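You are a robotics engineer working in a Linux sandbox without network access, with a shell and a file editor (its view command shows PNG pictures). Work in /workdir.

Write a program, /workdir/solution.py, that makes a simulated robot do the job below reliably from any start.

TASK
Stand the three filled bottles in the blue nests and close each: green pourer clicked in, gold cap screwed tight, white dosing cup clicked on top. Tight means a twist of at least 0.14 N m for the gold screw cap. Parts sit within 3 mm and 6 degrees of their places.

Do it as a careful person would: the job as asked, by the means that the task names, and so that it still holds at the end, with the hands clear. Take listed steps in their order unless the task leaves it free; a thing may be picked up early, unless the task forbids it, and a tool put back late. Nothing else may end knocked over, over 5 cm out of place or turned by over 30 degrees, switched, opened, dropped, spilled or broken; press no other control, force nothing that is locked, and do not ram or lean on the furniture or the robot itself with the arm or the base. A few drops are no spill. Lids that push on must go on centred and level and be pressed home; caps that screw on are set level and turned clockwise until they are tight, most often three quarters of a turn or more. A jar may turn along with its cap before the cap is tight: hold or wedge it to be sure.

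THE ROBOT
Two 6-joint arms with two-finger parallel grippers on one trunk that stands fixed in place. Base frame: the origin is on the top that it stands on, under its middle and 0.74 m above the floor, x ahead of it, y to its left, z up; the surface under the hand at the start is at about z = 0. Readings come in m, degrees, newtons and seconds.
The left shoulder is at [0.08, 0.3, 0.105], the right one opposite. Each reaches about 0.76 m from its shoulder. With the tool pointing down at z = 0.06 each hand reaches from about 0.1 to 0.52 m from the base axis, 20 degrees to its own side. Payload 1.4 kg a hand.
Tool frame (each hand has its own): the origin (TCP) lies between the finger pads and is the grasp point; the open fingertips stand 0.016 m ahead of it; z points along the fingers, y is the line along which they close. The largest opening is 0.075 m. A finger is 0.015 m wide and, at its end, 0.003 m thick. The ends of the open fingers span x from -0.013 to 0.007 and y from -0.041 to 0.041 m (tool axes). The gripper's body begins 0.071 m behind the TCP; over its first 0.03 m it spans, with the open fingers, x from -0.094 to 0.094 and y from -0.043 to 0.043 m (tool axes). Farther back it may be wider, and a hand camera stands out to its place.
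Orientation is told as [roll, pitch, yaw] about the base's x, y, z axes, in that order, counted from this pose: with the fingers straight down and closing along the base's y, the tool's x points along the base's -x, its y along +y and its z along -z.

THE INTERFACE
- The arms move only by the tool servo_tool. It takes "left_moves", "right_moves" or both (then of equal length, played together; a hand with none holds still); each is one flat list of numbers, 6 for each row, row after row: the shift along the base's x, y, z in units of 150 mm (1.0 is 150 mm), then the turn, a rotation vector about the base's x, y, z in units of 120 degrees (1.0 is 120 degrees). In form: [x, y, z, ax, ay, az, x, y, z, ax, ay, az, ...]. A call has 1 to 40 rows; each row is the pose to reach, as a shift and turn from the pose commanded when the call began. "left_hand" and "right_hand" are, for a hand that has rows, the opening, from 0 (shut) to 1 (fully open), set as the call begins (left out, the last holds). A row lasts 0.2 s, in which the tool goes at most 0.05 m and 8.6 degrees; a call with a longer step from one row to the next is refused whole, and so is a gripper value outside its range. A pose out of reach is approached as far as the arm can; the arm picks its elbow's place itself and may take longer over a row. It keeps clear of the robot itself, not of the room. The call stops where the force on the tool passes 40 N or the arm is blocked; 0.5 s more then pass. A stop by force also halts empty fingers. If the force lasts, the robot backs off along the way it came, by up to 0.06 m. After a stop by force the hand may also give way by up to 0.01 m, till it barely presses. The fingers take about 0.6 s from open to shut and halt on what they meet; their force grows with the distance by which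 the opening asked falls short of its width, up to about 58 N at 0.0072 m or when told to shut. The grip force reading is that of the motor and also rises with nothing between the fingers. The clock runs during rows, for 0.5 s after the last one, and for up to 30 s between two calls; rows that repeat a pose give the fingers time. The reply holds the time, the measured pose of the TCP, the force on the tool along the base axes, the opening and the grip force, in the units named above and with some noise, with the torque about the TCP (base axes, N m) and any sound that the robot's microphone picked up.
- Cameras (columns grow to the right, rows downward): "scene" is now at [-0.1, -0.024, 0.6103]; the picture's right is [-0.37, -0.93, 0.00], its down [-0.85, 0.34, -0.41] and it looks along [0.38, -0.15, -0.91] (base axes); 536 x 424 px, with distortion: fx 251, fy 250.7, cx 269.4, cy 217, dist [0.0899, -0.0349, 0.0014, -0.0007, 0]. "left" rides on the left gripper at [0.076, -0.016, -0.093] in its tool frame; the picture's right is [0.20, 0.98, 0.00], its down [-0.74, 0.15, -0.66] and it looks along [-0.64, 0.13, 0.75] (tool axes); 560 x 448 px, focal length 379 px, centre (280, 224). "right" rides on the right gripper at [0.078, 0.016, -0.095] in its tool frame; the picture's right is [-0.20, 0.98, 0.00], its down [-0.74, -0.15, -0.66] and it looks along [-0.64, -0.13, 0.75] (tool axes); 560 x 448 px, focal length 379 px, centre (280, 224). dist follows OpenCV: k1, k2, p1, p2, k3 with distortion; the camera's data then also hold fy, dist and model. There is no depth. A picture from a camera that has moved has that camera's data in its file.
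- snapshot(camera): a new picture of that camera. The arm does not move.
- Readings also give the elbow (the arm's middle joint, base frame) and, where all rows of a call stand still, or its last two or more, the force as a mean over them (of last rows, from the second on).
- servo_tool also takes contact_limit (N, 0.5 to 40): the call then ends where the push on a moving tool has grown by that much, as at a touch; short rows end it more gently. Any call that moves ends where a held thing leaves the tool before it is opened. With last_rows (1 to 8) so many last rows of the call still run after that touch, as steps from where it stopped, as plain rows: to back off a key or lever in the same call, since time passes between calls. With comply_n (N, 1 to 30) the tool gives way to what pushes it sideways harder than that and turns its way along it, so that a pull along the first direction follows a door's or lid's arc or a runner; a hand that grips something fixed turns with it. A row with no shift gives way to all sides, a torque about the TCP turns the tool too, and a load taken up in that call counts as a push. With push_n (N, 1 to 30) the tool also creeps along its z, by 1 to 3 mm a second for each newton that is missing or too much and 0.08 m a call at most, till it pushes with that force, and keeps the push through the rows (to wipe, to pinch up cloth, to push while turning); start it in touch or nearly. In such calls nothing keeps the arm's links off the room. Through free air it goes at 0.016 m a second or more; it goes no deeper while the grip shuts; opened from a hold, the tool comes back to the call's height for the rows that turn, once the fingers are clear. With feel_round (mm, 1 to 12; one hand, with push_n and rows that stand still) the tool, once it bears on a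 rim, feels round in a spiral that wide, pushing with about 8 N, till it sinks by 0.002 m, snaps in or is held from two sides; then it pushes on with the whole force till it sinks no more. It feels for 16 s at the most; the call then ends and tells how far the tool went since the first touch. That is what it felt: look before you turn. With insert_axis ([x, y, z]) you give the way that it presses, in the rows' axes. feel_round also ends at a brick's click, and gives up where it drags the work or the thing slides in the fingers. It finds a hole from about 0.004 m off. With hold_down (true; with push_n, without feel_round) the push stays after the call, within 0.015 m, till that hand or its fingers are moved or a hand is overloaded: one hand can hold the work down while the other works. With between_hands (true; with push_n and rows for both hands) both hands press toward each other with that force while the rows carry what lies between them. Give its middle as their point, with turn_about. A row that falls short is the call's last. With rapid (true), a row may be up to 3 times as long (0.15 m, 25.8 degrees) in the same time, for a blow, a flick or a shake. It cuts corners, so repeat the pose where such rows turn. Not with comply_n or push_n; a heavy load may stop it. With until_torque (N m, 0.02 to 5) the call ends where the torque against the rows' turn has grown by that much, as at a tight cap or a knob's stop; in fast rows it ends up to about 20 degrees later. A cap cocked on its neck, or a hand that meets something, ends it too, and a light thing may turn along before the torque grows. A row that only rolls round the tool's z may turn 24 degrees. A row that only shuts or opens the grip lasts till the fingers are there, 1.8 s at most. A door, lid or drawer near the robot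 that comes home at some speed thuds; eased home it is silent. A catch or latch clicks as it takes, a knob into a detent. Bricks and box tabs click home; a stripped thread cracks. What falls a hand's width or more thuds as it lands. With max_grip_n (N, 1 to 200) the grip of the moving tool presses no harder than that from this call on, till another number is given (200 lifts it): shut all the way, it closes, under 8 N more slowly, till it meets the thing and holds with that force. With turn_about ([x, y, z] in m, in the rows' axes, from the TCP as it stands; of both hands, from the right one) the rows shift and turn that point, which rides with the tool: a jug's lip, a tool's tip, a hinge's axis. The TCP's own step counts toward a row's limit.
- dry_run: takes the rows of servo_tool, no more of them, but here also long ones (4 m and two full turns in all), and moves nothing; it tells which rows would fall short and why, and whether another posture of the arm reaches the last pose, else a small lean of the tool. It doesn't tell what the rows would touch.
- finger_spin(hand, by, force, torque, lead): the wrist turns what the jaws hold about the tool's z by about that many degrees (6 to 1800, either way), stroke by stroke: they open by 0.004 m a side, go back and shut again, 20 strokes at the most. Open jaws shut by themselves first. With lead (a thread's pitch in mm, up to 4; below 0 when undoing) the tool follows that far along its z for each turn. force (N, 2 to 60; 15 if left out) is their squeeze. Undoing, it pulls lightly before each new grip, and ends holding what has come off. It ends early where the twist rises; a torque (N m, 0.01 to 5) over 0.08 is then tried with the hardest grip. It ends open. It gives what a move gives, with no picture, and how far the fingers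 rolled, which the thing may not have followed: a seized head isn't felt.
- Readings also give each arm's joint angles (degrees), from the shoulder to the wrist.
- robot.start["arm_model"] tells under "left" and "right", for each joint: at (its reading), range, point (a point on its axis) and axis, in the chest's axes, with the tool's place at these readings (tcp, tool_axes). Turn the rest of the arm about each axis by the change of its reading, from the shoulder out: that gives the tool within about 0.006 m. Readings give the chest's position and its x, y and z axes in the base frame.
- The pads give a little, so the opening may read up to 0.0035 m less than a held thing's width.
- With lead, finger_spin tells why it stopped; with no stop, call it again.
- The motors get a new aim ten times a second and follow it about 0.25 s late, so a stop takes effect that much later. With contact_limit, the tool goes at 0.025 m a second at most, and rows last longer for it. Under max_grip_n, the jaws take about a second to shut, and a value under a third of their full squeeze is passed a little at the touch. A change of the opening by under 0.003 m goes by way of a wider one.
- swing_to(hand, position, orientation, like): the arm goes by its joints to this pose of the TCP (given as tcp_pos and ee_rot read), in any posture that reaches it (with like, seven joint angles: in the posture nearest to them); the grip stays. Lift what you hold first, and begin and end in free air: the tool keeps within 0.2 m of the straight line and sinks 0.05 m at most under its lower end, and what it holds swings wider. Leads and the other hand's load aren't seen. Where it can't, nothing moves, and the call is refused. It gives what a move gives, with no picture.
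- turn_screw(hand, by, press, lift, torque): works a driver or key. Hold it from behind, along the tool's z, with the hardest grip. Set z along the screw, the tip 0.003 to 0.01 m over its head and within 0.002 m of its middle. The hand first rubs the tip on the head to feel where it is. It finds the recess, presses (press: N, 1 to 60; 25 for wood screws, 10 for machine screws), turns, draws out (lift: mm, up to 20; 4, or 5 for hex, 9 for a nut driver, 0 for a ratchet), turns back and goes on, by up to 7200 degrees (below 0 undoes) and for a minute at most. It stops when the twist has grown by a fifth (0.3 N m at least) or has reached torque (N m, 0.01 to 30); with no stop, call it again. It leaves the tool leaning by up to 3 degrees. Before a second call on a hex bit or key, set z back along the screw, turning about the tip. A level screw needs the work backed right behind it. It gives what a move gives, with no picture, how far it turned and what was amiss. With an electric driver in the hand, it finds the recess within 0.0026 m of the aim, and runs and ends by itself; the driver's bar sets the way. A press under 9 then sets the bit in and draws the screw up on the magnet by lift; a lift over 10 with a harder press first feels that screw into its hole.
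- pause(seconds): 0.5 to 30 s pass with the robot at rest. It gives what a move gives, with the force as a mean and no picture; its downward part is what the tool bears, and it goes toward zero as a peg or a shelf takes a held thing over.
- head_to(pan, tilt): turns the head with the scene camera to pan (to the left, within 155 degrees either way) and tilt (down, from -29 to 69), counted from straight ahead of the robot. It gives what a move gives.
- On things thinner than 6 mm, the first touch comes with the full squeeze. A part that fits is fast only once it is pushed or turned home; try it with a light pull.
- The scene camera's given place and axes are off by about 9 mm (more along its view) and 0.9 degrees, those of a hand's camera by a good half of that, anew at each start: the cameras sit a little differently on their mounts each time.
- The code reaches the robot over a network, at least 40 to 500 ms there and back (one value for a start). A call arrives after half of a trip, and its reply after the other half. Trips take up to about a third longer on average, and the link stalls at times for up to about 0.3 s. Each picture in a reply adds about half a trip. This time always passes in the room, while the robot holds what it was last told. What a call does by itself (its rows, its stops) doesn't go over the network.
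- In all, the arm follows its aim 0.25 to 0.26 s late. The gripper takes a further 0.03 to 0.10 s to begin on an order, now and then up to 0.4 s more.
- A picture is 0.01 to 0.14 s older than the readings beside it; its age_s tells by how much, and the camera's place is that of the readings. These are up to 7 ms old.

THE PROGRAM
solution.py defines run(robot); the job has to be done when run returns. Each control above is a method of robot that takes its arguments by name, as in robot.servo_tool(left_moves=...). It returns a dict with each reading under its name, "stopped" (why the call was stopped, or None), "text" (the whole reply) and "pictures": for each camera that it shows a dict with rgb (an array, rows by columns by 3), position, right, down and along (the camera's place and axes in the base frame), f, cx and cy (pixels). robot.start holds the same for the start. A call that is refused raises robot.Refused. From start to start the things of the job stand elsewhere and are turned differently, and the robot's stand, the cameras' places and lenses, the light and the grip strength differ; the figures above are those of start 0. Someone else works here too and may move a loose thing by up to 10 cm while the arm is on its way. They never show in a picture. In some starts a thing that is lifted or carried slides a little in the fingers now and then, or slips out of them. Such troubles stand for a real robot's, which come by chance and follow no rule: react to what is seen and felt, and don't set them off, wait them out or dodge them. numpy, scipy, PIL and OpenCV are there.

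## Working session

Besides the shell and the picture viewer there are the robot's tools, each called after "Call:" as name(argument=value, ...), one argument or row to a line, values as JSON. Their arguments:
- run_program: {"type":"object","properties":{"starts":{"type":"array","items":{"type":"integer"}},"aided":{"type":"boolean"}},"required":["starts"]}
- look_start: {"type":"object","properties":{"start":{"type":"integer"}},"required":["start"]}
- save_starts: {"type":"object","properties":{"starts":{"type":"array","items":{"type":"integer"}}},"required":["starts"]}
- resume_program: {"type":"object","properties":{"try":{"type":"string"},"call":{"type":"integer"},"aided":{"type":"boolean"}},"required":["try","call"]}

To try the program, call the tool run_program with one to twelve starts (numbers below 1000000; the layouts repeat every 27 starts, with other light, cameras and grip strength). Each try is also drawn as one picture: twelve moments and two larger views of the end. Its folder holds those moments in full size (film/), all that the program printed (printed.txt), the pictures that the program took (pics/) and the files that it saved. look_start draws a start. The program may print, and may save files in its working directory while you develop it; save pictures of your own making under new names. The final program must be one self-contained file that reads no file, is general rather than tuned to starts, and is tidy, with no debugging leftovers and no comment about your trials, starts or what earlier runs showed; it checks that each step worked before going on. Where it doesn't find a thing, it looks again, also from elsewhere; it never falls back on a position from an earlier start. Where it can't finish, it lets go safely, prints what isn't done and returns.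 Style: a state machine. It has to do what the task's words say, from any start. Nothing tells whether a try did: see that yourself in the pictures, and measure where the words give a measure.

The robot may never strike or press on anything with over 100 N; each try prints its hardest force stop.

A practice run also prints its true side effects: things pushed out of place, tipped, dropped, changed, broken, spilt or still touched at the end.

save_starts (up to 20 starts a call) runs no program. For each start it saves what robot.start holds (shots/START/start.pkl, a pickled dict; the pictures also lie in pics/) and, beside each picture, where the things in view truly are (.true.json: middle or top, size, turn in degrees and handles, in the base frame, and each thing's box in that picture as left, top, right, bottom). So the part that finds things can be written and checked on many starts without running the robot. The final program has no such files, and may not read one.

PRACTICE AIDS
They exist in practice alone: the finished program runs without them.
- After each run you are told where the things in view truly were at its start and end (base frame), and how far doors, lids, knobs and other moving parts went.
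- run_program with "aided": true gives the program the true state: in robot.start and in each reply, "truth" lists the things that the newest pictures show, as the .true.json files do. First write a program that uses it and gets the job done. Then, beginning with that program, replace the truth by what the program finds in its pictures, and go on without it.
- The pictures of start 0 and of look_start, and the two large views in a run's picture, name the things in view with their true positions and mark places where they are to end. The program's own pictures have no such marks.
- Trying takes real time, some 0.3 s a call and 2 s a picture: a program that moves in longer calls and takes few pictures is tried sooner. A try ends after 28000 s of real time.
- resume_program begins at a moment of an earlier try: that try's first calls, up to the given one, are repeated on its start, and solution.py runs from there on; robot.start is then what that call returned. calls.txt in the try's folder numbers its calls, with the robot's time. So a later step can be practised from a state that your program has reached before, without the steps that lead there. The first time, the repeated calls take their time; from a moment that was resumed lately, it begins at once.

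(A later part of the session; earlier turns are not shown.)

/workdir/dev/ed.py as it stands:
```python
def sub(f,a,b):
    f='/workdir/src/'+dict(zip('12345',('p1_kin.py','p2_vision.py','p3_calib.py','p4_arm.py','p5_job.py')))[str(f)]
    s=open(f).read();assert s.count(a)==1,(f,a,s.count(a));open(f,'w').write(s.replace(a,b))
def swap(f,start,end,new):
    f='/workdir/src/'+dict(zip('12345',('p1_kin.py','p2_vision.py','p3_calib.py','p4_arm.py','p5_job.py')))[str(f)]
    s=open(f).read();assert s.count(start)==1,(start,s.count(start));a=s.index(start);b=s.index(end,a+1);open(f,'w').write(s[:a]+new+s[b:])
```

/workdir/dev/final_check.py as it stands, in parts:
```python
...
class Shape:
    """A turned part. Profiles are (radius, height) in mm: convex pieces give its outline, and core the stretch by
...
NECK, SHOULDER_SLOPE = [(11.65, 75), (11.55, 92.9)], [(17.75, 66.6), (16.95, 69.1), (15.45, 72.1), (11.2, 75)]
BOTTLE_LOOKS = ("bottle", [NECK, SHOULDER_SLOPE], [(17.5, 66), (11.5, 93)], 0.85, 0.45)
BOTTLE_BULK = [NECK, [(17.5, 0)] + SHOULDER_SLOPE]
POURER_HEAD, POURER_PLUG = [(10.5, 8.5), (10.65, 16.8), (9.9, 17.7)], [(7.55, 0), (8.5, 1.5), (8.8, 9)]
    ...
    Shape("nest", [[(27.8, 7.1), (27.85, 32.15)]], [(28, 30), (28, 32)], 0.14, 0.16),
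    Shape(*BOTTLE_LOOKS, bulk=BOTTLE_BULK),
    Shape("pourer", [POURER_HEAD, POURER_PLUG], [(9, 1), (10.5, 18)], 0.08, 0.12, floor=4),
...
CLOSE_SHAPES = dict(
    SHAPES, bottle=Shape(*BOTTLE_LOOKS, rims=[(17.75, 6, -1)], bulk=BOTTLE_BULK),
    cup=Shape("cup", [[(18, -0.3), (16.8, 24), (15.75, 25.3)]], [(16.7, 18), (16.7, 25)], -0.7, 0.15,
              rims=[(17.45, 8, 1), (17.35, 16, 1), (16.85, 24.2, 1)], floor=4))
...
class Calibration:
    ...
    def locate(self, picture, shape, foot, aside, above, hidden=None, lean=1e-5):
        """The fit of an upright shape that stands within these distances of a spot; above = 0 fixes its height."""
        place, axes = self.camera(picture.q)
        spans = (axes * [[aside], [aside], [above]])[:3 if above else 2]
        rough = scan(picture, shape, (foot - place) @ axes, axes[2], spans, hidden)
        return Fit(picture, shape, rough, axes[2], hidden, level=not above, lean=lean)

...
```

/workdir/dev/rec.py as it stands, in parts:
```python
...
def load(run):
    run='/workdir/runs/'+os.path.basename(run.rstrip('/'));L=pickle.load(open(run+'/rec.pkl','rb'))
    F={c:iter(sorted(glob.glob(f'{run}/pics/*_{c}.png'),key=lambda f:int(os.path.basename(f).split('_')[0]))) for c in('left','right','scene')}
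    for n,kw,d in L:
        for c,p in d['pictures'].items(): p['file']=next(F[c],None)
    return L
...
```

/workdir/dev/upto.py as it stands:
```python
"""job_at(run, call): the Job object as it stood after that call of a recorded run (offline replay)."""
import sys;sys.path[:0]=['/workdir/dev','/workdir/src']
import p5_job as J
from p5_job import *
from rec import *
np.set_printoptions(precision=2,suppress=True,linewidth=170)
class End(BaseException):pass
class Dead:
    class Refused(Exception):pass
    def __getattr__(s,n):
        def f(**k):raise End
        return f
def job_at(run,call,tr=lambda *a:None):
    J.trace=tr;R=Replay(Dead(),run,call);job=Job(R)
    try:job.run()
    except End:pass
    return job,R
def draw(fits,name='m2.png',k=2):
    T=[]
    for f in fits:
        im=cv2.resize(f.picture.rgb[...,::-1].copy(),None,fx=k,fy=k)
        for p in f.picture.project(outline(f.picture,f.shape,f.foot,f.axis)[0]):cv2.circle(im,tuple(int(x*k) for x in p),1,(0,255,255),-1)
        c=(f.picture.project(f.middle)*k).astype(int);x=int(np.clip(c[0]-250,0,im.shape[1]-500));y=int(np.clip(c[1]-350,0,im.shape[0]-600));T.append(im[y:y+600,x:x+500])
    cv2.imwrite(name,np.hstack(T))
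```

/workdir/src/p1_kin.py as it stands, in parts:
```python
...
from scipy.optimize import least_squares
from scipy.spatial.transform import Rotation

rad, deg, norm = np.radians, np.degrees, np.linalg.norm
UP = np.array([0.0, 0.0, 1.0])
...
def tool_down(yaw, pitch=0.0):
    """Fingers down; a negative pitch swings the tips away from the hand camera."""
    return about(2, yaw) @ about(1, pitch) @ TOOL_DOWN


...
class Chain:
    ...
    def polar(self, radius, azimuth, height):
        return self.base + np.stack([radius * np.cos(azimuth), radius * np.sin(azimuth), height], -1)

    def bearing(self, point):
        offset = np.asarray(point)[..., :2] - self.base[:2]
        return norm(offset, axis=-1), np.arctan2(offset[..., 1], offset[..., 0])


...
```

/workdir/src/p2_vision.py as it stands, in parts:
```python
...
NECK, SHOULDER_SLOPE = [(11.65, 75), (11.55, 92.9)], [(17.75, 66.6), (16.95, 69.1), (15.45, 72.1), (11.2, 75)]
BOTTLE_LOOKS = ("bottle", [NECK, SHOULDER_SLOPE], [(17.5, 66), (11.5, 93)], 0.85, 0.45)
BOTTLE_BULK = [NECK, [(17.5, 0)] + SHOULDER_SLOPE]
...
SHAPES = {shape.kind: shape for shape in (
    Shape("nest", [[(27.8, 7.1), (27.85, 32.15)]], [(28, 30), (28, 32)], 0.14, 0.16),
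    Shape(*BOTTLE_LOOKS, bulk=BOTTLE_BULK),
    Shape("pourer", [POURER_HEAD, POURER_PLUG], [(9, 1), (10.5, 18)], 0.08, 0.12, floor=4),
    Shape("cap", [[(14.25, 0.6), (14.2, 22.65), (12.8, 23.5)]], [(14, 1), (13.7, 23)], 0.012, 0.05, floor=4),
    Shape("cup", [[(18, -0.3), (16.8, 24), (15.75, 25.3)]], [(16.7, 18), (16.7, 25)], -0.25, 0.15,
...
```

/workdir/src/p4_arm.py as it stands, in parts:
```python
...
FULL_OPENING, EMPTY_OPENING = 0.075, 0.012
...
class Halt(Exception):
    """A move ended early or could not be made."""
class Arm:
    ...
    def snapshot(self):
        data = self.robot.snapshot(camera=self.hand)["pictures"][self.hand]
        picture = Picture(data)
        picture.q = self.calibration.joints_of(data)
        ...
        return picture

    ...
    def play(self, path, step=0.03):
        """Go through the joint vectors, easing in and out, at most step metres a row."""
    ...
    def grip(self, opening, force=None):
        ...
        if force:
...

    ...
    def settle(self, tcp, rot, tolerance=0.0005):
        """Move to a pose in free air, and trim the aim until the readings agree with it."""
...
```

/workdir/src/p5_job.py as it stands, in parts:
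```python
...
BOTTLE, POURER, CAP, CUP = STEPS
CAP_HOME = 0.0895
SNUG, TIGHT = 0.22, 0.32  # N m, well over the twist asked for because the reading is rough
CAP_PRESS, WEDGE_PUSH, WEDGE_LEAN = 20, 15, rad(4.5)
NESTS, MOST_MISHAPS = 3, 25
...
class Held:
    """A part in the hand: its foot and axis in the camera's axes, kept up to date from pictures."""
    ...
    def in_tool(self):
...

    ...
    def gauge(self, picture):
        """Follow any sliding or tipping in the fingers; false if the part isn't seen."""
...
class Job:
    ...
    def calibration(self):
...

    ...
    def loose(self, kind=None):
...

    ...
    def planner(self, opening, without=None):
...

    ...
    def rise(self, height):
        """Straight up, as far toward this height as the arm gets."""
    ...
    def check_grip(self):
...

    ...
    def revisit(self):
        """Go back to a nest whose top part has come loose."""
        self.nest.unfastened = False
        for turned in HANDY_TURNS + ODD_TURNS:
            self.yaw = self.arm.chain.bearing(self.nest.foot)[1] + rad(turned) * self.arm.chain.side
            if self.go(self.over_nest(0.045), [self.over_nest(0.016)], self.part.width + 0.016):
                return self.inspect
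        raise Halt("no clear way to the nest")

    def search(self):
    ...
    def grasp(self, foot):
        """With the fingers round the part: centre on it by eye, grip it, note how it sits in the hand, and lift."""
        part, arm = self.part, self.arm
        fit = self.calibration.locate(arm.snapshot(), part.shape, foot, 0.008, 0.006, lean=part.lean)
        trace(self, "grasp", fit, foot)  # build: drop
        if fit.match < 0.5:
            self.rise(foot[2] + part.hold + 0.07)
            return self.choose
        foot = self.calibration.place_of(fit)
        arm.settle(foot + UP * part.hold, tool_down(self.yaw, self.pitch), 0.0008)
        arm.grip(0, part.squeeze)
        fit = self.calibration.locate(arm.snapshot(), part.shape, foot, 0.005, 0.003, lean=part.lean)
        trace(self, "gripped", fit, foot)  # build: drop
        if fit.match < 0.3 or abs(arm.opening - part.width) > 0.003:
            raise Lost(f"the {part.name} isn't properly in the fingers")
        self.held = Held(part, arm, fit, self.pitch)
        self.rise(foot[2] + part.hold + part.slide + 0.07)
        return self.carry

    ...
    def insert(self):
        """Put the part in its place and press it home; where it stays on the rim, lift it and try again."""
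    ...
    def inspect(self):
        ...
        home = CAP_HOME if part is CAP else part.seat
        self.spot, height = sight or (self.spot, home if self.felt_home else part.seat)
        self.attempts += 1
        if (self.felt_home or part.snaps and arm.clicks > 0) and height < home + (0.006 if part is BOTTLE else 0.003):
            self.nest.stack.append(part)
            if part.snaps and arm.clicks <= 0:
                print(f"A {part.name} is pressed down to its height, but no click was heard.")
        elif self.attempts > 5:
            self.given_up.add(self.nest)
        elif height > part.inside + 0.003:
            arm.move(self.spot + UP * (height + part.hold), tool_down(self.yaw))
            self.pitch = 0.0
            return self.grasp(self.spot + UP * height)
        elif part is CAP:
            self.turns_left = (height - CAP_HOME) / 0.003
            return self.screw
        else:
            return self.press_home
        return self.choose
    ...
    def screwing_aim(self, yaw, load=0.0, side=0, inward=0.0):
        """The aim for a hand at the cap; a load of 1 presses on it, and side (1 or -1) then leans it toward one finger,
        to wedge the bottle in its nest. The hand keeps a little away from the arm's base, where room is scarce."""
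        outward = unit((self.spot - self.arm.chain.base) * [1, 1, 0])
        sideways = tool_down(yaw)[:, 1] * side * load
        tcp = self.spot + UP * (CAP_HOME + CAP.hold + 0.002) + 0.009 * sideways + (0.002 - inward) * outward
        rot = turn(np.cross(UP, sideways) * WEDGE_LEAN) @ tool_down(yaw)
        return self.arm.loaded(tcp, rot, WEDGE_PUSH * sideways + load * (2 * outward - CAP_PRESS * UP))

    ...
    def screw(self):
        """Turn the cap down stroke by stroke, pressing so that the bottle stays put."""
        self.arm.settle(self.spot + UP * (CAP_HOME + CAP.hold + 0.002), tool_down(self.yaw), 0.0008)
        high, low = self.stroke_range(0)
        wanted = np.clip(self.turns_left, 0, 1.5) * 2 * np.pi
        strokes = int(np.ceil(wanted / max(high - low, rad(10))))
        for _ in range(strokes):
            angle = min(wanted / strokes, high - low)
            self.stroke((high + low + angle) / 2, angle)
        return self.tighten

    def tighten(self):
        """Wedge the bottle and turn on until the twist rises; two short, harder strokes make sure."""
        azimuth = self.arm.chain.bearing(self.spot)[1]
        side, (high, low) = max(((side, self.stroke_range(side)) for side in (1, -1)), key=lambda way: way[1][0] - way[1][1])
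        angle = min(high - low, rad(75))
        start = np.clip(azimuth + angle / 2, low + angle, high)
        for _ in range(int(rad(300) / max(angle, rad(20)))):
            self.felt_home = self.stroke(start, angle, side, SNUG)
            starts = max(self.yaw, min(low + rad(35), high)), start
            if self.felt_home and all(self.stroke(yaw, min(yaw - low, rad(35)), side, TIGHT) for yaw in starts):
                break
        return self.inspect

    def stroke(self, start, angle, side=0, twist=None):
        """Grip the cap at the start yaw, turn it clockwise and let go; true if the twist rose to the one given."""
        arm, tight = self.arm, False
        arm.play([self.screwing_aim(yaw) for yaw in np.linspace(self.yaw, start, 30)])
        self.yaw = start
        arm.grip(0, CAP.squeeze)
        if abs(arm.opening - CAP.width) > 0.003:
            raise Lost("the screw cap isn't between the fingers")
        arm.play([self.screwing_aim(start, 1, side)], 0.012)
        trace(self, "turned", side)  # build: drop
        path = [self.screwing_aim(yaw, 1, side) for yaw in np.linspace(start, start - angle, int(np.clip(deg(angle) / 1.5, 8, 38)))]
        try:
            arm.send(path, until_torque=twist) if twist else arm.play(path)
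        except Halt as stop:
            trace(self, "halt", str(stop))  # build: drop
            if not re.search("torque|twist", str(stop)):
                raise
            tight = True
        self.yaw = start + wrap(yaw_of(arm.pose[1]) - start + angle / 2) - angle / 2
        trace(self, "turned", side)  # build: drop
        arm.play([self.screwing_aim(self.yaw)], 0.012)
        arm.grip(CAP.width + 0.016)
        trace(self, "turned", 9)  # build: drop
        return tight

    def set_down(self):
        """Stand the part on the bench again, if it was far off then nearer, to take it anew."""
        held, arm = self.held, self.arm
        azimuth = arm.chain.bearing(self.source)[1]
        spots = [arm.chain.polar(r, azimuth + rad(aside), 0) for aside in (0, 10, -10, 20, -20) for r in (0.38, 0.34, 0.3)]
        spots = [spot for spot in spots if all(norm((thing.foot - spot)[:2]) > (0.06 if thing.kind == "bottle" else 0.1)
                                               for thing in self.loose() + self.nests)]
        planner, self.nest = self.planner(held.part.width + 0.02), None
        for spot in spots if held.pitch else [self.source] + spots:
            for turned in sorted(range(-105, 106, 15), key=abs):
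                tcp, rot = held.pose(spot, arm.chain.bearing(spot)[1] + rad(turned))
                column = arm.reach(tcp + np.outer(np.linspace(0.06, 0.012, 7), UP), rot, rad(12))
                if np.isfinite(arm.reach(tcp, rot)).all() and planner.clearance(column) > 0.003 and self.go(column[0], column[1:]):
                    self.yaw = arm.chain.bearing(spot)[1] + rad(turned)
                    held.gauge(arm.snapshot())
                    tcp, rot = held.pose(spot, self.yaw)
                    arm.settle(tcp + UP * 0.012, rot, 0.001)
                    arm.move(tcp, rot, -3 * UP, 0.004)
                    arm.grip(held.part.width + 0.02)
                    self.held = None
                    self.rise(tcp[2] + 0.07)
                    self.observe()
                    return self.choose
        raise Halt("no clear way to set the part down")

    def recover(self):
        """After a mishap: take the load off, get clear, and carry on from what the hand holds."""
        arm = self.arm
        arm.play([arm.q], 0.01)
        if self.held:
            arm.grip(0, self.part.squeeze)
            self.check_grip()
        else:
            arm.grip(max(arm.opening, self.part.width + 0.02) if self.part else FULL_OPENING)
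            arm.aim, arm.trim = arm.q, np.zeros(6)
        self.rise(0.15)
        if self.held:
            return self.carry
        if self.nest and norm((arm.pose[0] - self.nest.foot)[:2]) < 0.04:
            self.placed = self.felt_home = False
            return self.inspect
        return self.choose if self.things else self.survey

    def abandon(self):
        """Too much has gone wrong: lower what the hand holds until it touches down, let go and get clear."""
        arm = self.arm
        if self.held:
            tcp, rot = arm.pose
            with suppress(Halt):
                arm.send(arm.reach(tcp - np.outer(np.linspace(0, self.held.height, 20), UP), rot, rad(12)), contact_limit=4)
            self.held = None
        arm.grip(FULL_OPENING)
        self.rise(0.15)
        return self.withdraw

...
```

```bash
cd /workdir/dev; cp -r ../src src_040; cat > /tmp/e1.py <<'E'
import sys;sys.path.insert(0,'/workdir/dev')
from ed import *
sub(2,'''BOTTLE_LOOKS = ("bottle", [NECK, SHOULDER_SLOPE], [(17.5, 66), (11.5, 93)], 0.85, 0.45)
BOTTLE_BULK''','BOTTLE_BULK')
sub(2,'''    Shape(*BOTTLE_LOOKS, bulk=BOTTLE_BULK),''','''    Shape("bottle", [NECK, SHOULDER_SLOPE], [(17.5, 66), (11.5, 93)], 0.85, 0.45, bulk=BOTTLE_BULK),''')
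sub(2,'''    SHAPES, bottle=Shape(*BOTTLE_LOOKS, rims=[(17.75, 6, -1)], bulk=BOTTLE_BULK),
''','''    SHAPES,
    bottle=Shape("bottle", [NECK, SHOULDER_SLOPE], [(12, 73), (10, 86)], 0.85, 0.45, [(17.75, 6, -1)], bulk=BOTTLE_BULK),
''')
sub(5,'''        part, arm = self.part, self.arm
        fit = self.calibration.locate(arm.snapshot(), part.shape, foot, 0.008''','''        part, arm, self.placed = self.part, self.arm, False
        fit = self.calibration.locate(arm.snapshot(), part.shape, foot, 0.008''')
sub(5,'''        """Go back to a nest whose top part has come loose."""''','''        """Go back to a nest whose top part has come loose or is in doubt."""''')
sub(5,'''        raise Halt("no clear way to the nest")
''','''        self.given_up.add(self.nest)
        return self.choose
''')
sub(5,'''all(self.stroke(yaw, min(yaw - low, rad(35)), side, TIGHT) for yaw in starts)''','''all(self.stroke(yaw, min(yaw - low, HARD_STROKE), side, TIGHT) for yaw in starts)''')
sub(5,'''starts = max(self.yaw, min(low + rad(35), high)), start''','''starts = max(self.yaw, min(low + HARD_STROKE, high)), start''')
sub(5,'''CAP_PRESS, WEDGE_PUSH, WEDGE_LEAN = 20, 15, rad(4.5)''','''CAP_PRESS, WEDGE_PUSH, WEDGE_LEAN, HARD_STROKE = 20, 15, rad(4.5), rad(26)''')
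sub(5,'''        self.yaw = start
        arm.grip(0, CAP.squeeze)
        if abs(arm.opening - CAP.width) > 0.003:
''','''        self.yaw = start
        if twist:  # a tight cap rolls toward the pads' front edge, so it is gripped a little behind their middle
            arm.settle(self.spot + UP * CAP_GRIP + 0.0015 * tool_down(start)[:, 0], tool_down(start), 0.001)
        arm.grip(0, CAP.squeeze)
        if abs(arm.opening - CAP.width) > 0.003:
            self.placed = False
''')
sub(5,'''CAP_HOME = 0.0895
''','''CAP_HOME, CAP_GRIP = 0.0895, 0.1135  # heights of the tight cap's foot, and of the TCP that turns it
''')
sub(5,'''tcp = self.spot + UP * (CAP_HOME + CAP.hold + 0.002) + 0.009''','''tcp = self.spot + UP * CAP_GRIP + 0.009''')
sub(5,'''self.arm.settle(self.spot + UP * (CAP_HOME + CAP.hold + 0.002), tool_down(self.yaw), 0.0008)''','''self.arm.settle(self.spot + UP * CAP_GRIP, tool_down(self.yaw), 0.0008)''')
swap(5,'''        """Stand the part on the bench again''','''            for turned in sorted(range(-105''','''        """Stand the part on the bench again, to take it anew; if that took a slanted hand, then in a handier place.
        The bench is known to be there only between the things that stand on it."""
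        held, arm = self.held, self.arm
        azimuth = arm.chain.bearing(self.source)[1]
        bench = Delaunay([thing.foot[:2] for thing in self.things if len(thing.fits) > 1] + [a.chain.base[:2] for a in self.arms])
        spots = [arm.chain.polar(r, azimuth + rad(aside), 0) for aside in (0, 10, -10, 20, -20) for r in (0.38, 0.34, 0.3)]
        spots = [spot for spot in spots if bench.find_simplex(spot[:2]) >= 0 and all(
            norm((thing.foot - spot)[:2]) > (0.06 if thing.kind == "bottle" else 0.1) for thing in self.loose() + self.nests)]
        planner, self.nest = self.planner(held.part.width + 0.02), None
        for spot in spots + [self.source] if held.pitch else [self.source] + spots:
''')
sub(1,'''from scipy.spatial.transform''','''from scipy.spatial import Delaunay
from scipy.spatial.transform''')
swap(5,'''        arm.play([arm.q], 0.01)
        if self.held:''','''    def abandon''','''        arm.play([arm.q], 0.01)
        if self.held:
            arm.grip(0, self.part.squeeze)
            self.check_grip()
        else:
            if self.part and arm.opening > EMPTY_OPENING:
                arm.grip(max(arm.opening, self.part.width + 0.02))
            arm.aim, arm.trim = arm.q, np.zeros(6)
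        self.rise(0.15)
        self.felt_home = False
        if self.held:
            return self.carry
        return self.revisit if self.nest else self.choose if self.things else self.survey

''')
E
python /tmp/e1.py; grep -n "BOTTLE_LOOKS" ../src/*.py; export OMP_NUM_THREADS=1; cat > g146c.py <<'E'
from upto import *
import pickle
F,cal=pickle.load(open('f146.pkl','rb'))
class A:calibration=cal
J.trace=lambda h,w,f:print('   m',round(f.match,2),end=' ')
h=Held(BOTTLE,A,F[0],rad(-30))
for f in F:
    ok=h.gauge(f.picture);foot,ax=h.in_tool();print(ok,foot*1e3,deg(ax))
E
python g146c.py
```

```text
   m 0.73 True [22.88 -0.48 44.23] [-28.12  -0.12 -49.92]
   m 0.81 True [22.52 -0.36 43.75] [-27.27  -0.62 -50.39]
   m 0.97 True [22.55 -0.47 43.76] [-27.3   -0.36 -50.37]
   m 0.96 True [22.55 -0.47 43.76] [-27.29  -0.36 -50.38]
   m 0.99 True [22.54 -0.48 43.75] [-27.25  -0.34 -50.4 ]
   m 0.97 True [22.55 -0.48 43.77] [-27.25  -0.34 -50.4 ]
```

```bash
cd /workdir; python dev/build.py dev; cat solution.py; cat dev/build.py
```

```text
import sys;sys.path[:0]=['/workdir/dev']
import harness
harness.PEEK=True
run=harness.run
"""build.py [dev]: write solution.py from src/ (or the tracing stub)."""
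import sys,glob,re
if sys.argv[1:2]==['dev']:
    open('/workdir/solution.py','w').write("import sys;sys.path[:0]=['/workdir/dev']\nimport harness\nharness.PEEK=True\nrun=harness.run\n"+''.join(l+'\n' for l in sys.argv[2:]))
else:
    text='\n\n'.join(''.join(l for l in open(f) if '# build: drop' not in l).strip('\n')+'\n' for f in sorted(glob.glob('/workdir/src/p*.py')))
    compile(text,'solution.py','exec')
    open(sys.argv[1] if sys.argv[1:] else '/workdir/solution.py','w').write(text)
    print(len(text.split('\n')),'lines')
```

Call:
run_program(
  starts=[146,129,131,132,157,150,136,140,143,151,160,137],
  aided=true,
)

```text
start 146: the program ran to its end; ended at 1098 s after 800 calls; force stops 0; side effects: none; picture: runs/041_start146/film.png
truly, at the start (base frame, m): filled amber bottle middle [0.214, -0.068, 0.047], turned -89.0 degrees; filled amber bottle middle [0.103, 0.063, 0.047], turned -96.0 degrees; filled amber bottle middle [0.008, -0.093, 0.047], turned -78.0 degrees; green pourer middle [0.086, -0.507, 0.013], turned 150.0 degrees; gold screw cap middle [0.143, -0.54, 0.016], turned 150.0 degrees; green pourer middle [0.053, -0.564, 0.013], turned 150.0 degrees; gold screw cap middle [0.11, -0.597, 0.016], turned 150.0 degrees; white dosing cup middle [0.167, -0.63, 0.017], turned 150.0 degrees; green pourer middle [0.02, -0.621, 0.013], turned 150.0 degrees; gold screw cap middle [0.077, -0.654, 0.016], turned 150.0 degrees; white dosing cup middle [0.135, -0.687, 0.017], turned 150.0 degrees; leaflet middle [0.439, -0.183, 0.133], turned -106.0 degrees; grey closure tray middle [0.11, -0.597, 0.006], turned -120.0 degrees
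truly, at the end (base frame, m): filled amber bottle middle [0.195, -0.25, 0.055], turned -139.0 degrees; filled amber bottle middle [0.195, -0.35, 0.055], turned 142.0 degrees; filled amber bottle middle [0.195, -0.151, 0.055], turned -160.0 degrees; white dosing cup middle [0.195, -0.25, 0.103], turned -124.0 degrees; white dosing cup middle [0.195, -0.35, 0.103], turned -175.0 degrees; white dosing cup middle [0.195, -0.151, 0.103], turned -93.0 degrees; grey closure tray middle [0.11, -0.597, 0.006], turned -120.0 degrees; leaflet middle [0.439, -0.183, 0.133], turned -106.0 degrees
All three bottles stand closed in their nests.

start 129: the program ran to its end; ended at 1262 s after 791 calls; force stops 0; side effects: none; picture: runs/041_start129/film.png
truly, at the start (base frame, m): filled amber bottle middle [0.13, -0.014, 0.047], turned -76.0 degrees; filled amber bottle middle [0.202, 0.132, 0.047], turned -162.0 degrees; filled amber bottle middle [0.074, 0.07, 0.047], turned -56.0 degrees; green pourer middle [0.122, -0.441, 0.013], turned 164.0 degrees; gold screw cap middle [0.185, -0.46, 0.016], turned 164.0 degrees; green pourer middle [0.103, -0.504, 0.013], turned 164.0 degrees; gold screw cap middle [0.166, -0.523, 0.016], turned 164.0 degrees; white dosing cup middle [0.23, -0.542, 0.017], turned 164.0 degrees; green pourer middle [0.084, -0.568, 0.013], turned 164.0 degrees; gold screw cap middle [0.148, -0.586, 0.016], turned 164.0 degrees; white dosing cup middle [0.211, -0.605, 0.017], turned 164.0 degrees; grey closure tray middle [0.166, -0.523, 0.006], turned -106.0 degrees
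truly, at the end (base frame, m): filled amber bottle middle [0.195, -0.1, 0.055], turned 85.0 degrees; filled amber bottle middle [0.195, -0.2, 0.055], turned -135.0 degrees; white dosing cup middle [0.195, -0.2, 0.103], turned -108.0 degrees; white dosing cup middle [0.195, -0.1, 0.103], turned -95.0 degrees; grey closure tray middle [0.166, -0.523, 0.006], turned -106.0 degrees; leaflet middle [0.451, -0.251, 0.133], turned -79.0 degrees
All three bottles stand closed in their nests.

start 131: the program ran to its end; ended at 1254 s after 834 calls; force stops 0; side effects: none; picture: runs/041_start131/film.png
truly, at the start (base frame, m): filled amber bottle middle [0.287, 0.018, 0.047], turned -96.0 degrees; filled amber bottle middle [0.206, 0.016, 0.047], turned -154.0 degrees; filled amber bottle middle [0.055, 0.072, 0.047], turned -80.0 degrees; green pourer middle [0.077, -0.469, 0.013], turned -164.0 degrees; gold screw cap middle [0.141, -0.45, 0.016], turned -164.0 degrees; white dosing cup middle [0.204, -0.432, 0.017], turned -164.0 degrees; green pourer middle [0.096, -0.532, 0.013], turned -164.0 degrees; gold screw cap middle [0.159, -0.513, 0.016], turned -164.0 degrees; white dosing cup middle [0.222, -0.495, 0.017], turned -164.0 degrees; green pourer middle [0.114, -0.595, 0.013], turned -164.0 degrees; gold screw cap middle [0.177, -0.577, 0.016], turned -164.0 degrees; white dosing cup middle [0.241, -0.558, 0.017], turned -164.0 degrees; grey closure tray middle [0.159, -0.513, 0.006], turned -74.0 degrees; leaflet middle [0.466, -0.12, 0.133], turned -82.0 degrees
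truly, at the end (base frame, m): filled amber bottle middle [0.194, -0.1, 0.055], turned -87.0 degrees; filled amber bottle middle [0.194, -0.3, 0.055], turned 178.0 degrees; filled amber bottle middle [0.194, -0.2, 0.055], turned -160.0 degrees; white dosing cup middle [0.194, -0.3, 0.103], turned -139.0 degrees; white dosing cup middle [0.194, -0.2, 0.103], turned -93.0 degrees; white dosing cup middle [0.194, -0.1, 0.103], turned -69.0 degrees; grey closure tray middle [0.159, -0.513, 0.006], turned -74.0 degrees
All three bottles stand closed in their nests.

start 132: the program ran to its end; ended at 1392 s after 903 calls; force stops 0; side effects: none; picture: runs/041_start132/film.png
truly, at the start (base frame, m): filled amber bottle middle [0.265, -0.006, 0.047], turned -44.0 degrees; filled amber bottle middle [0.228, 0.162, 0.047], turned -122.0 degrees; green pourer middle [0.052, -0.457, 0.013], turned 173.0 degrees; gold screw cap middle [0.118, -0.465, 0.016], turned 173.0 degrees; white dosing cup middle [0.183, -0.473, 0.017], turned 173.0 degrees; green pourer middle [0.044, -0.522, 0.013], turned 173.0 degrees; gold screw cap middle [0.11, -0.53, 0.016], turned 173.0 degrees; white dosing cup middle [0.175, -0.538, 0.017], turned 173.0 degrees; green pourer middle [0.036, -0.588, 0.013], turned 173.0 degrees; gold screw cap middle [0.102, -0.596, 0.016], turned 173.0 degrees; white dosing cup middle [0.168, -0.604, 0.017], turned 173.0 degrees; leaflet middle [0.464, -0.217, 0.133], turned -79.0 degrees; grey closure tray middle [0.11, -0.53, 0.006], turned -97.0 degrees
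truly, at the end (base frame, m): filled amber bottle middle [0.195, -0.1, 0.055], turned -157.0 degrees; filled amber bottle middle [0.195, -0.2, 0.055], turned -138.0 degrees; white dosing cup middle [0.195, -0.3, 0.103], turned -147.0 degrees; white dosing cup middle [0.195, -0.2, 0.103], turned -97.0 degrees; white dosing cup middle [0.195, -0.1, 0.103], turned -72.0 degrees; grey closure tray middle [0.11, -0.53, 0.006], turned -97.0 degrees; leaflet middle [0.464, -0.217, 0.133], turned -79.0 degrees
All three bottles stand closed in their nests.

start 157: the program ran to its end; ended at 1196 s after 852 calls; force stops 0; side effects: none; picture: runs/041_start157/film.png
truly, at the start (base frame, m): filled amber bottle middle [0.277, 0.053, 0.047], turned -94.0 degrees; filled amber bottle middle [0.282, 0.15, 0.047], turned -92.0 degrees; filled amber bottle middle [0.151, -0.012, 0.047], turned -48.0 degrees; green pourer middle [0.075, -0.445, 0.013], turned -170.0 degrees; gold screw cap middle [0.14, -0.434, 0.016], turned -170.0 degrees; white dosing cup middle [0.205, -0.422, 0.017], turned -170.0 degrees; green pourer middle [0.087, -0.51, 0.013], turned -170.0 degrees; gold screw cap middle [0.152, -0.499, 0.016], turned -170.0 degrees; white dosing cup middle [0.216, -0.487, 0.017], turned -170.0 degrees; green pourer middle [0.098, -0.575, 0.013], turned -170.0 degrees; gold screw cap middle [0.163, -0.564, 0.016], turned -170.0 degrees; white dosing cup middle [0.228, -0.552, 0.017], turned -170.0 degrees; grey closure tray middle [0.152, -0.499, 0.006], turned -80.0 degrees
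truly, at the end (base frame, m): filled amber bottle middle [0.195, -0.2, 0.055], turned -130.0 degrees; filled amber bottle middle [0.195, -0.1, 0.055], turned -115.0 degrees; white dosing cup middle [0.195, -0.2, 0.103], turned -101.0 degrees; white dosing cup middle [0.195, -0.1, 0.103], turned -73.0 degrees; grey closure tray middle [0.151, -0.499, 0.006], turned -80.0 degrees; leaflet middle [0.46, -0.21, 0.133], turned -84.0 degrees
All three bottles stand closed in their nests.

start 150: the program ran to its end; ended at 1375 s after 1034 calls; force stops 0; side effects: none; picture: runs/041_start150/film.png
truly, at the start (base frame, m): filled amber bottle middle [0.162, -0.018, 0.047], turned -84.0 degrees; filled amber bottle middle [0.047, 0.116, 0.047], turned -105.0 degrees; filled amber bottle middle [-0.055, -0.099, 0.047], turned -59.0 degrees; green pourer middle [0.119, -0.526, 0.013], turned 171.0 degrees; gold screw cap middle [0.184, -0.535, 0.016], turned 171.0 degrees; white dosing cup middle [0.249, -0.545, 0.017], turned 171.0 degrees; green pourer middle [0.109, -0.591, 0.013], turned 171.0 degrees; gold screw cap middle [0.174, -0.601, 0.016], turned 171.0 degrees; white dosing cup middle [0.239, -0.611, 0.017], turned 171.0 degrees; green pourer middle [0.099, -0.656, 0.013], turned 171.0 degrees; gold screw cap middle [0.164, -0.666, 0.016], turned 171.0 degrees; white dosing cup middle [0.23, -0.676, 0.017], turned 171.0 degrees; grey closure tray middle [0.174, -0.601, 0.006], turned -99.0 degrees
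truly, at the end (base frame, m): filled amber bottle middle [0.144, -0.35, 0.055], turned 46.0 degrees; filled amber bottle middle [0.145, -0.25, 0.055], turned -85.0 degrees; filled amber bottle middle [0.146, -0.15, 0.055], turned -93.0 degrees; white dosing cup middle [0.144, -0.35, 0.103], turned 179.0 degrees; white dosing cup middle [0.145, -0.25, 0.103], turned -114.0 degrees; white dosing cup middle [0.146, -0.15, 0.103], turned -76.0 degrees; grey closure tray middle [0.174, -0.601, 0.006], turned -99.0 degrees; leaflet middle [0.412, -0.16, 0.133], turned -100.0 degrees
pick: a pose is out of reach
tighten: a pose is out of reach
All three bottles stand closed in their nests.

start 136: the program ran to its end; ended at 1273 s after 823 calls; force stops 0; side effects: none; picture: runs/041_start136/film.png
truly, at the start (base frame, m): filled amber bottle middle [0.29, 0.414, 0.047], turned -71.0 degrees; filled amber bottle middle [0.059, 0.435, 0.047], turned -105.0 degrees; filled amber bottle middle [0.135, 0.42, 0.047], turned -114.0 degrees; green pourer middle [0.129, -0.052, 0.013], turned -168.0 degrees; gold screw cap middle [0.194, -0.039, 0.016], turned -168.0 degrees; white dosing cup middle [0.258, -0.025, 0.017], turned -168.0 degrees; green pourer middle [0.142, -0.117, 0.013], turned -168.0 degrees; gold screw cap middle [0.207, -0.103, 0.016], turned -168.0 degrees; white dosing cup middle [0.272, -0.09, 0.017], turned -168.0 degrees; green pourer middle [0.156, -0.181, 0.013], turned -168.0 degrees; gold screw cap middle [0.22, -0.168, 0.016], turned -168.0 degrees; white dosing cup middle [0.285, -0.155, 0.017], turned -168.0 degrees; leaflet middle [0.492, 0.105, 0.133], turned -94.0 degrees; grey closure tray middle [0.207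, -0.103, 0.006], turned -78.0 degrees
truly, at the end (base frame, m): filled amber bottle middle [0.195, 0.2, 0.055], turned -116.0 degrees; filled amber bottle middle [0.195, 0.1, 0.055], turned 86.0 degrees; filled amber bottle middle [0.195, 0.299, 0.055], turned -109.0 degrees; white dosing cup middle [0.195, 0.299, 0.103], turned -92.0 degrees; white dosing cup middle [0.195, 0.2, 0.103], turned -129.0 degrees; white dosing cup middle [0.195, 0.1, 0.103], turned -41.0 degrees; syrup bottle middle [0.145, -0.855, 0.048], turned -10.0 degrees; syrup bottle middle [0.22, -0.855, 0.048], turned -175.0 degrees; syrup bottle middle [0.145, -0.93, 0.048], turned -80.0 degrees; syrup bottle middle [0.22, -0.93, 0.048], turned -115.0 degrees
All three bottles stand closed in their nests.

start 140: the program ran to its end; ended at 1315 s after 827 calls; force stops 0; side effects: none; picture: runs/041_start140/film.png
truly, at the start (base frame, m): filled amber bottle middle [0.207, -0.051, 0.047], turned -91.0 degrees; filled amber bottle middle [0.178, 0.099, 0.047], turned -124.0 degrees; filled amber bottle middle [0.051, -0.076, 0.047], turned -91.0 degrees; green pourer middle [0.059, -0.508, 0.013], turned 169.0 degrees; gold screw cap middle [0.124, -0.52, 0.016], turned 169.0 degrees; white dosing cup middle [0.189, -0.533, 0.017], turned 169.0 degrees; green pourer middle [0.047, -0.573, 0.013], turned 169.0 degrees; gold screw cap middle [0.111, -0.585, 0.016], turned 169.0 degrees; white dosing cup middle [0.176, -0.597, 0.017], turned 169.0 degrees; green pourer middle [0.034, -0.637, 0.013], turned 169.0 degrees; gold screw cap middle [0.099, -0.65, 0.016], turned 169.0 degrees; white dosing cup middle [0.164, -0.662, 0.017], turned 169.0 degrees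; leaflet middle [0.407, -0.288, 0.133], turned -92.0 degrees; grey closure tray middle [0.111, -0.585, 0.006], turned -101.0 degrees
truly, at the end (base frame, m): filled amber bottle middle [0.195, -0.35, 0.055], turned 176.0 degrees; filled amber bottle middle [0.195, -0.25, 0.055], turned 156.0 degrees; filled amber bottle middle [0.195, -0.15, 0.055], turned -66.0 degrees; white dosing cup middle [0.195, -0.35, 0.103], turned -167.0 degrees; white dosing cup middle [0.195, -0.15, 0.103], turned -70.0 degrees; white dosing cup middle [0.195, -0.25, 0.103], turned -114.0 degrees; grey closure tray middle [0.111, -0.585, 0.006], turned -101.0 degrees; leaflet middle [0.407, -0.288, 0.133], turned -92.0 degrees
All three bottles stand closed in their nests.

start 143: the program ran to its end; ended at 1326 s after 895 calls; force stops 0; side effects: none; picture: runs/041_start143/film.png
truly, at the start (base frame, m): filled amber bottle middle [0.025, -0.504, 0.047], turned 75.0 degrees; filled amber bottle middle [0.275, -0.607, 0.047], turned 89.0 degrees; filled amber bottle middle [0.349, -0.472, 0.047], turned 103.0 degrees; green pourer middle [0.267, -0.049, 0.013], turned -28.0 degrees; gold screw cap middle [0.209, -0.018, 0.016], turned -28.0 degrees; white dosing cup middle [0.15, 0.013, 0.017], turned -28.0 degrees; green pourer middle [0.298, 0.009, 0.013], turned -28.0 degrees; gold screw cap middle [0.24, 0.04, 0.016], turned -28.0 degrees; white dosing cup middle [0.182, 0.071, 0.017], turned -28.0 degrees; green pourer middle [0.329, 0.067, 0.013], turned -28.0 degrees; gold screw cap middle [0.271, 0.099, 0.016], turned -28.0 degrees; white dosing cup middle [0.213, 0.13, 0.017], turned -28.0 degrees; grey closure tray middle [0.24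, 0.04, 0.006], turned 62.0 degrees
truly, at the end (base frame, m): filled amber bottle middle [0.154, -0.25, 0.055], turned 177.0 degrees; filled amber bottle middle [0.154, -0.15, 0.055], turned 178.0 degrees; filled amber bottle middle [0.155, -0.349, 0.055], turned 85.0 degrees; white dosing cup middle [0.154, -0.25, 0.103], turned -91.0 degrees; white dosing cup middle [0.155, -0.349, 0.103], turned -148.0 degrees; white dosing cup middle [0.154, -0.15, 0.103], turned -29.0 degrees; syrup bottle middle [0.13, 0.805, 0.048], turned 5.0 degrees; syrup bottle middle [0.205, 0.805, 0.048], turned 170.0 degrees; syrup bottle middle [0.28, 0.805, 0.048], turned 30.0 degrees; syrup bottle middle [0.13, 0.88, 0.048], turned 65.0 degrees; syrup bottle middle [0.205, 0.88, 0.048], turned 100.0 degrees; syrup bottle middle [0.28, 0.88, 0.048], turned 125.0 degrees; leaflet middle [-0.148, -0.253, 0.133], turned 91.0 degrees
tighten: a pose is out of reach
tighten: a pose is out of reach
tighten: a pose is out of reach
All three bottles stand closed in their nests.

start 151: the program ran to its end; ended at 1194 s after 867 calls; force stops 0; side effects: none; picture: runs/041_start151/film.png
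truly, at the start (base frame, m): filled amber bottle middle [0.15, 0.018, 0.047], turned 132.0 degrees; filled amber bottle middle [0.046, -0.093, 0.047], turned 41.0 degrees; filled amber bottle middle [0.33, 0.002, 0.047], turned 99.0 degrees; green pourer middle [0.292, 0.544, 0.013], turned 16.0 degrees; gold screw cap middle [0.228, 0.526, 0.016], turned 16.0 degrees; white dosing cup middle [0.164, 0.508, 0.017], turned 16.0 degrees; green pourer middle [0.274, 0.607, 0.013], turned 16.0 degrees; gold screw cap middle [0.21, 0.59, 0.016], turned 16.0 degrees; white dosing cup middle [0.147, 0.572, 0.017], turned 16.0 degrees; green pourer middle [0.256, 0.671, 0.013], turned 16.0 degrees; gold screw cap middle [0.193, 0.653, 0.016], turned 16.0 degrees; white dosing cup middle [0.129, 0.636, 0.017], turned 16.0 degrees; grey closure tray middle [0.21, 0.59, 0.006], turned 106.0 degrees
truly, at the end (base frame, m): filled amber bottle middle [0.155, 0.35, 0.055], turned -118.0 degrees; filled amber bottle middle [0.155, 0.151, 0.055], turned 133.0 degrees; filled amber bottle middle [0.155, 0.25, 0.055], turned 145.0 degrees; white dosing cup middle [0.155, 0.35, 0.103], turned -5.0 degrees; white dosing cup middle [0.155, 0.25, 0.103], turned -72.0 degrees; white dosing cup middle [0.155, 0.151, 0.103], turned -109.0 degrees; grey closure tray middle [0.21, 0.59, 0.006], turned 106.0 degrees; leaflet middle [-0.144, 0.338, 0.133], turned 98.0 degrees; blue keeper plate middle [0.075, -0.88, 0.02], turned 94.0 degrees
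tighten: a pose is out of reach
All three bottles stand closed in their nests.

start 160: the program ran to its end; ended at 1392 s after 920 calls; force stops 0; side effects: none; picture: runs/041_start160/film.png
truly, at the start (base frame, m): filled amber bottle middle [0.02, -0.474, 0.047], turned 102.0 degrees; filled amber bottle middle [0.116, -0.537, 0.047], turned 68.0 degrees; filled amber bottle middle [0.291, -0.412, 0.047], turned 106.0 degrees; green pourer middle [0.246, -0.048, 0.013], turned -16.0 degrees; gold screw cap middle [0.182, -0.029, 0.016], turned -16.0 degrees; white dosing cup middle [0.119, -0.011, 0.017], turned -16.0 degrees; green pourer middle [0.264, 0.016, 0.013], turned -16.0 degrees; gold screw cap middle [0.201, 0.034, 0.016], turned -16.0 degrees; white dosing cup middle [0.137, 0.052, 0.017], turned -16.0 degrees; green pourer middle [0.282, 0.079, 0.013], turned -16.0 degrees; gold screw cap middle [0.219, 0.098, 0.016], turned -16.0 degrees; white dosing cup middle [0.155, 0.116, 0.017], turned -16.0 degrees; grey closure tray middle [0.201, 0.034, 0.006], turned 74.0 degrees
truly, at the end (base frame, m): filled amber bottle middle [0.155, -0.15, 0.055], turned -116.0 degrees; filled amber bottle middle [0.155, -0.25, 0.055], turned 109.0 degrees; filled amber bottle middle [0.155, -0.349, 0.055], turned 63.0 degrees; white dosing cup middle [0.155, -0.25, 0.103], turned -83.0 degrees; white dosing cup middle [0.155, -0.349, 0.103], turned -136.0 degrees; white dosing cup middle [0.155, -0.15, 0.103], turned -53.0 degrees; leaflet middle [-0.145, -0.378, 0.133], turned 96.0 degrees
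tighten: a pose is out of reach
tighten: a pose is out of reach
All three bottles stand closed in their nests.

start 137: the program ran to its end; ended at 1296 s after 890 calls; force stops 0; side effects: none; picture: runs/041_start137/film.png
truly, at the start (base frame, m): filled amber bottle middle [0.204, 0.061, 0.047], turned -53.0 degrees; filled amber bottle middle [0.268, 0.142, 0.047], turned -97.0 degrees; filled amber bottle middle [0.118, -0.03, 0.047], turned -58.0 degrees; green pourer middle [0.038, -0.507, 0.013], turned -161.0 degrees; gold screw cap middle [0.101, -0.486, 0.016], turned -161.0 degrees; white dosing cup middle [0.164, -0.465, 0.017], turned -161.0 degrees; green pourer middle [0.059, -0.57, 0.013], turned -161.0 degrees; gold screw cap middle [0.122, -0.549, 0.016], turned -161.0 degrees; white dosing cup middle [0.185, -0.528, 0.017], turned -161.0 degrees; green pourer middle [0.08, -0.632, 0.013], turned -161.0 degrees; white dosing cup middle [0.205, -0.591, 0.017], turned -161.0 degrees; leaflet middle [0.487, -0.145, 0.133], turned -93.0 degrees; grey closure tray middle [0.122, -0.549, 0.006], turned -71.0 degrees
truly, at the end (base frame, m): filled amber bottle middle [0.28, -0.028, 0.018], turned -118.0 degrees; filled amber bottle middle [0.195, -0.2, 0.055], turned -48.0 degrees; filled amber bottle middle [0.195, -0.299, 0.055], turned -164.0 degrees; white dosing cup middle [0.195, -0.299, 0.103], turned -120.0 degrees; white dosing cup middle [0.195, -0.2, 0.103], turned -83.0 degrees; green pourer middle [0.08, -0.632, 0.013], turned -161.0 degrees; gold screw cap middle [0.143, -0.611, 0.016], turned -161.0 degrees; white dosing cup middle [0.205, -0.59, 0.017], turned -161.0 degrees; grey closure tray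 middle [0.122, -0.549, 0.006], turned -71.0 degrees
carry: stopped in row 10 (right hand): the held thing left the tool; the commanded pose is now the measured one
recover: the bottle has left the hand
Not done: nest 1 lacks its bottle, pourer, screw cap, dosing cup
```

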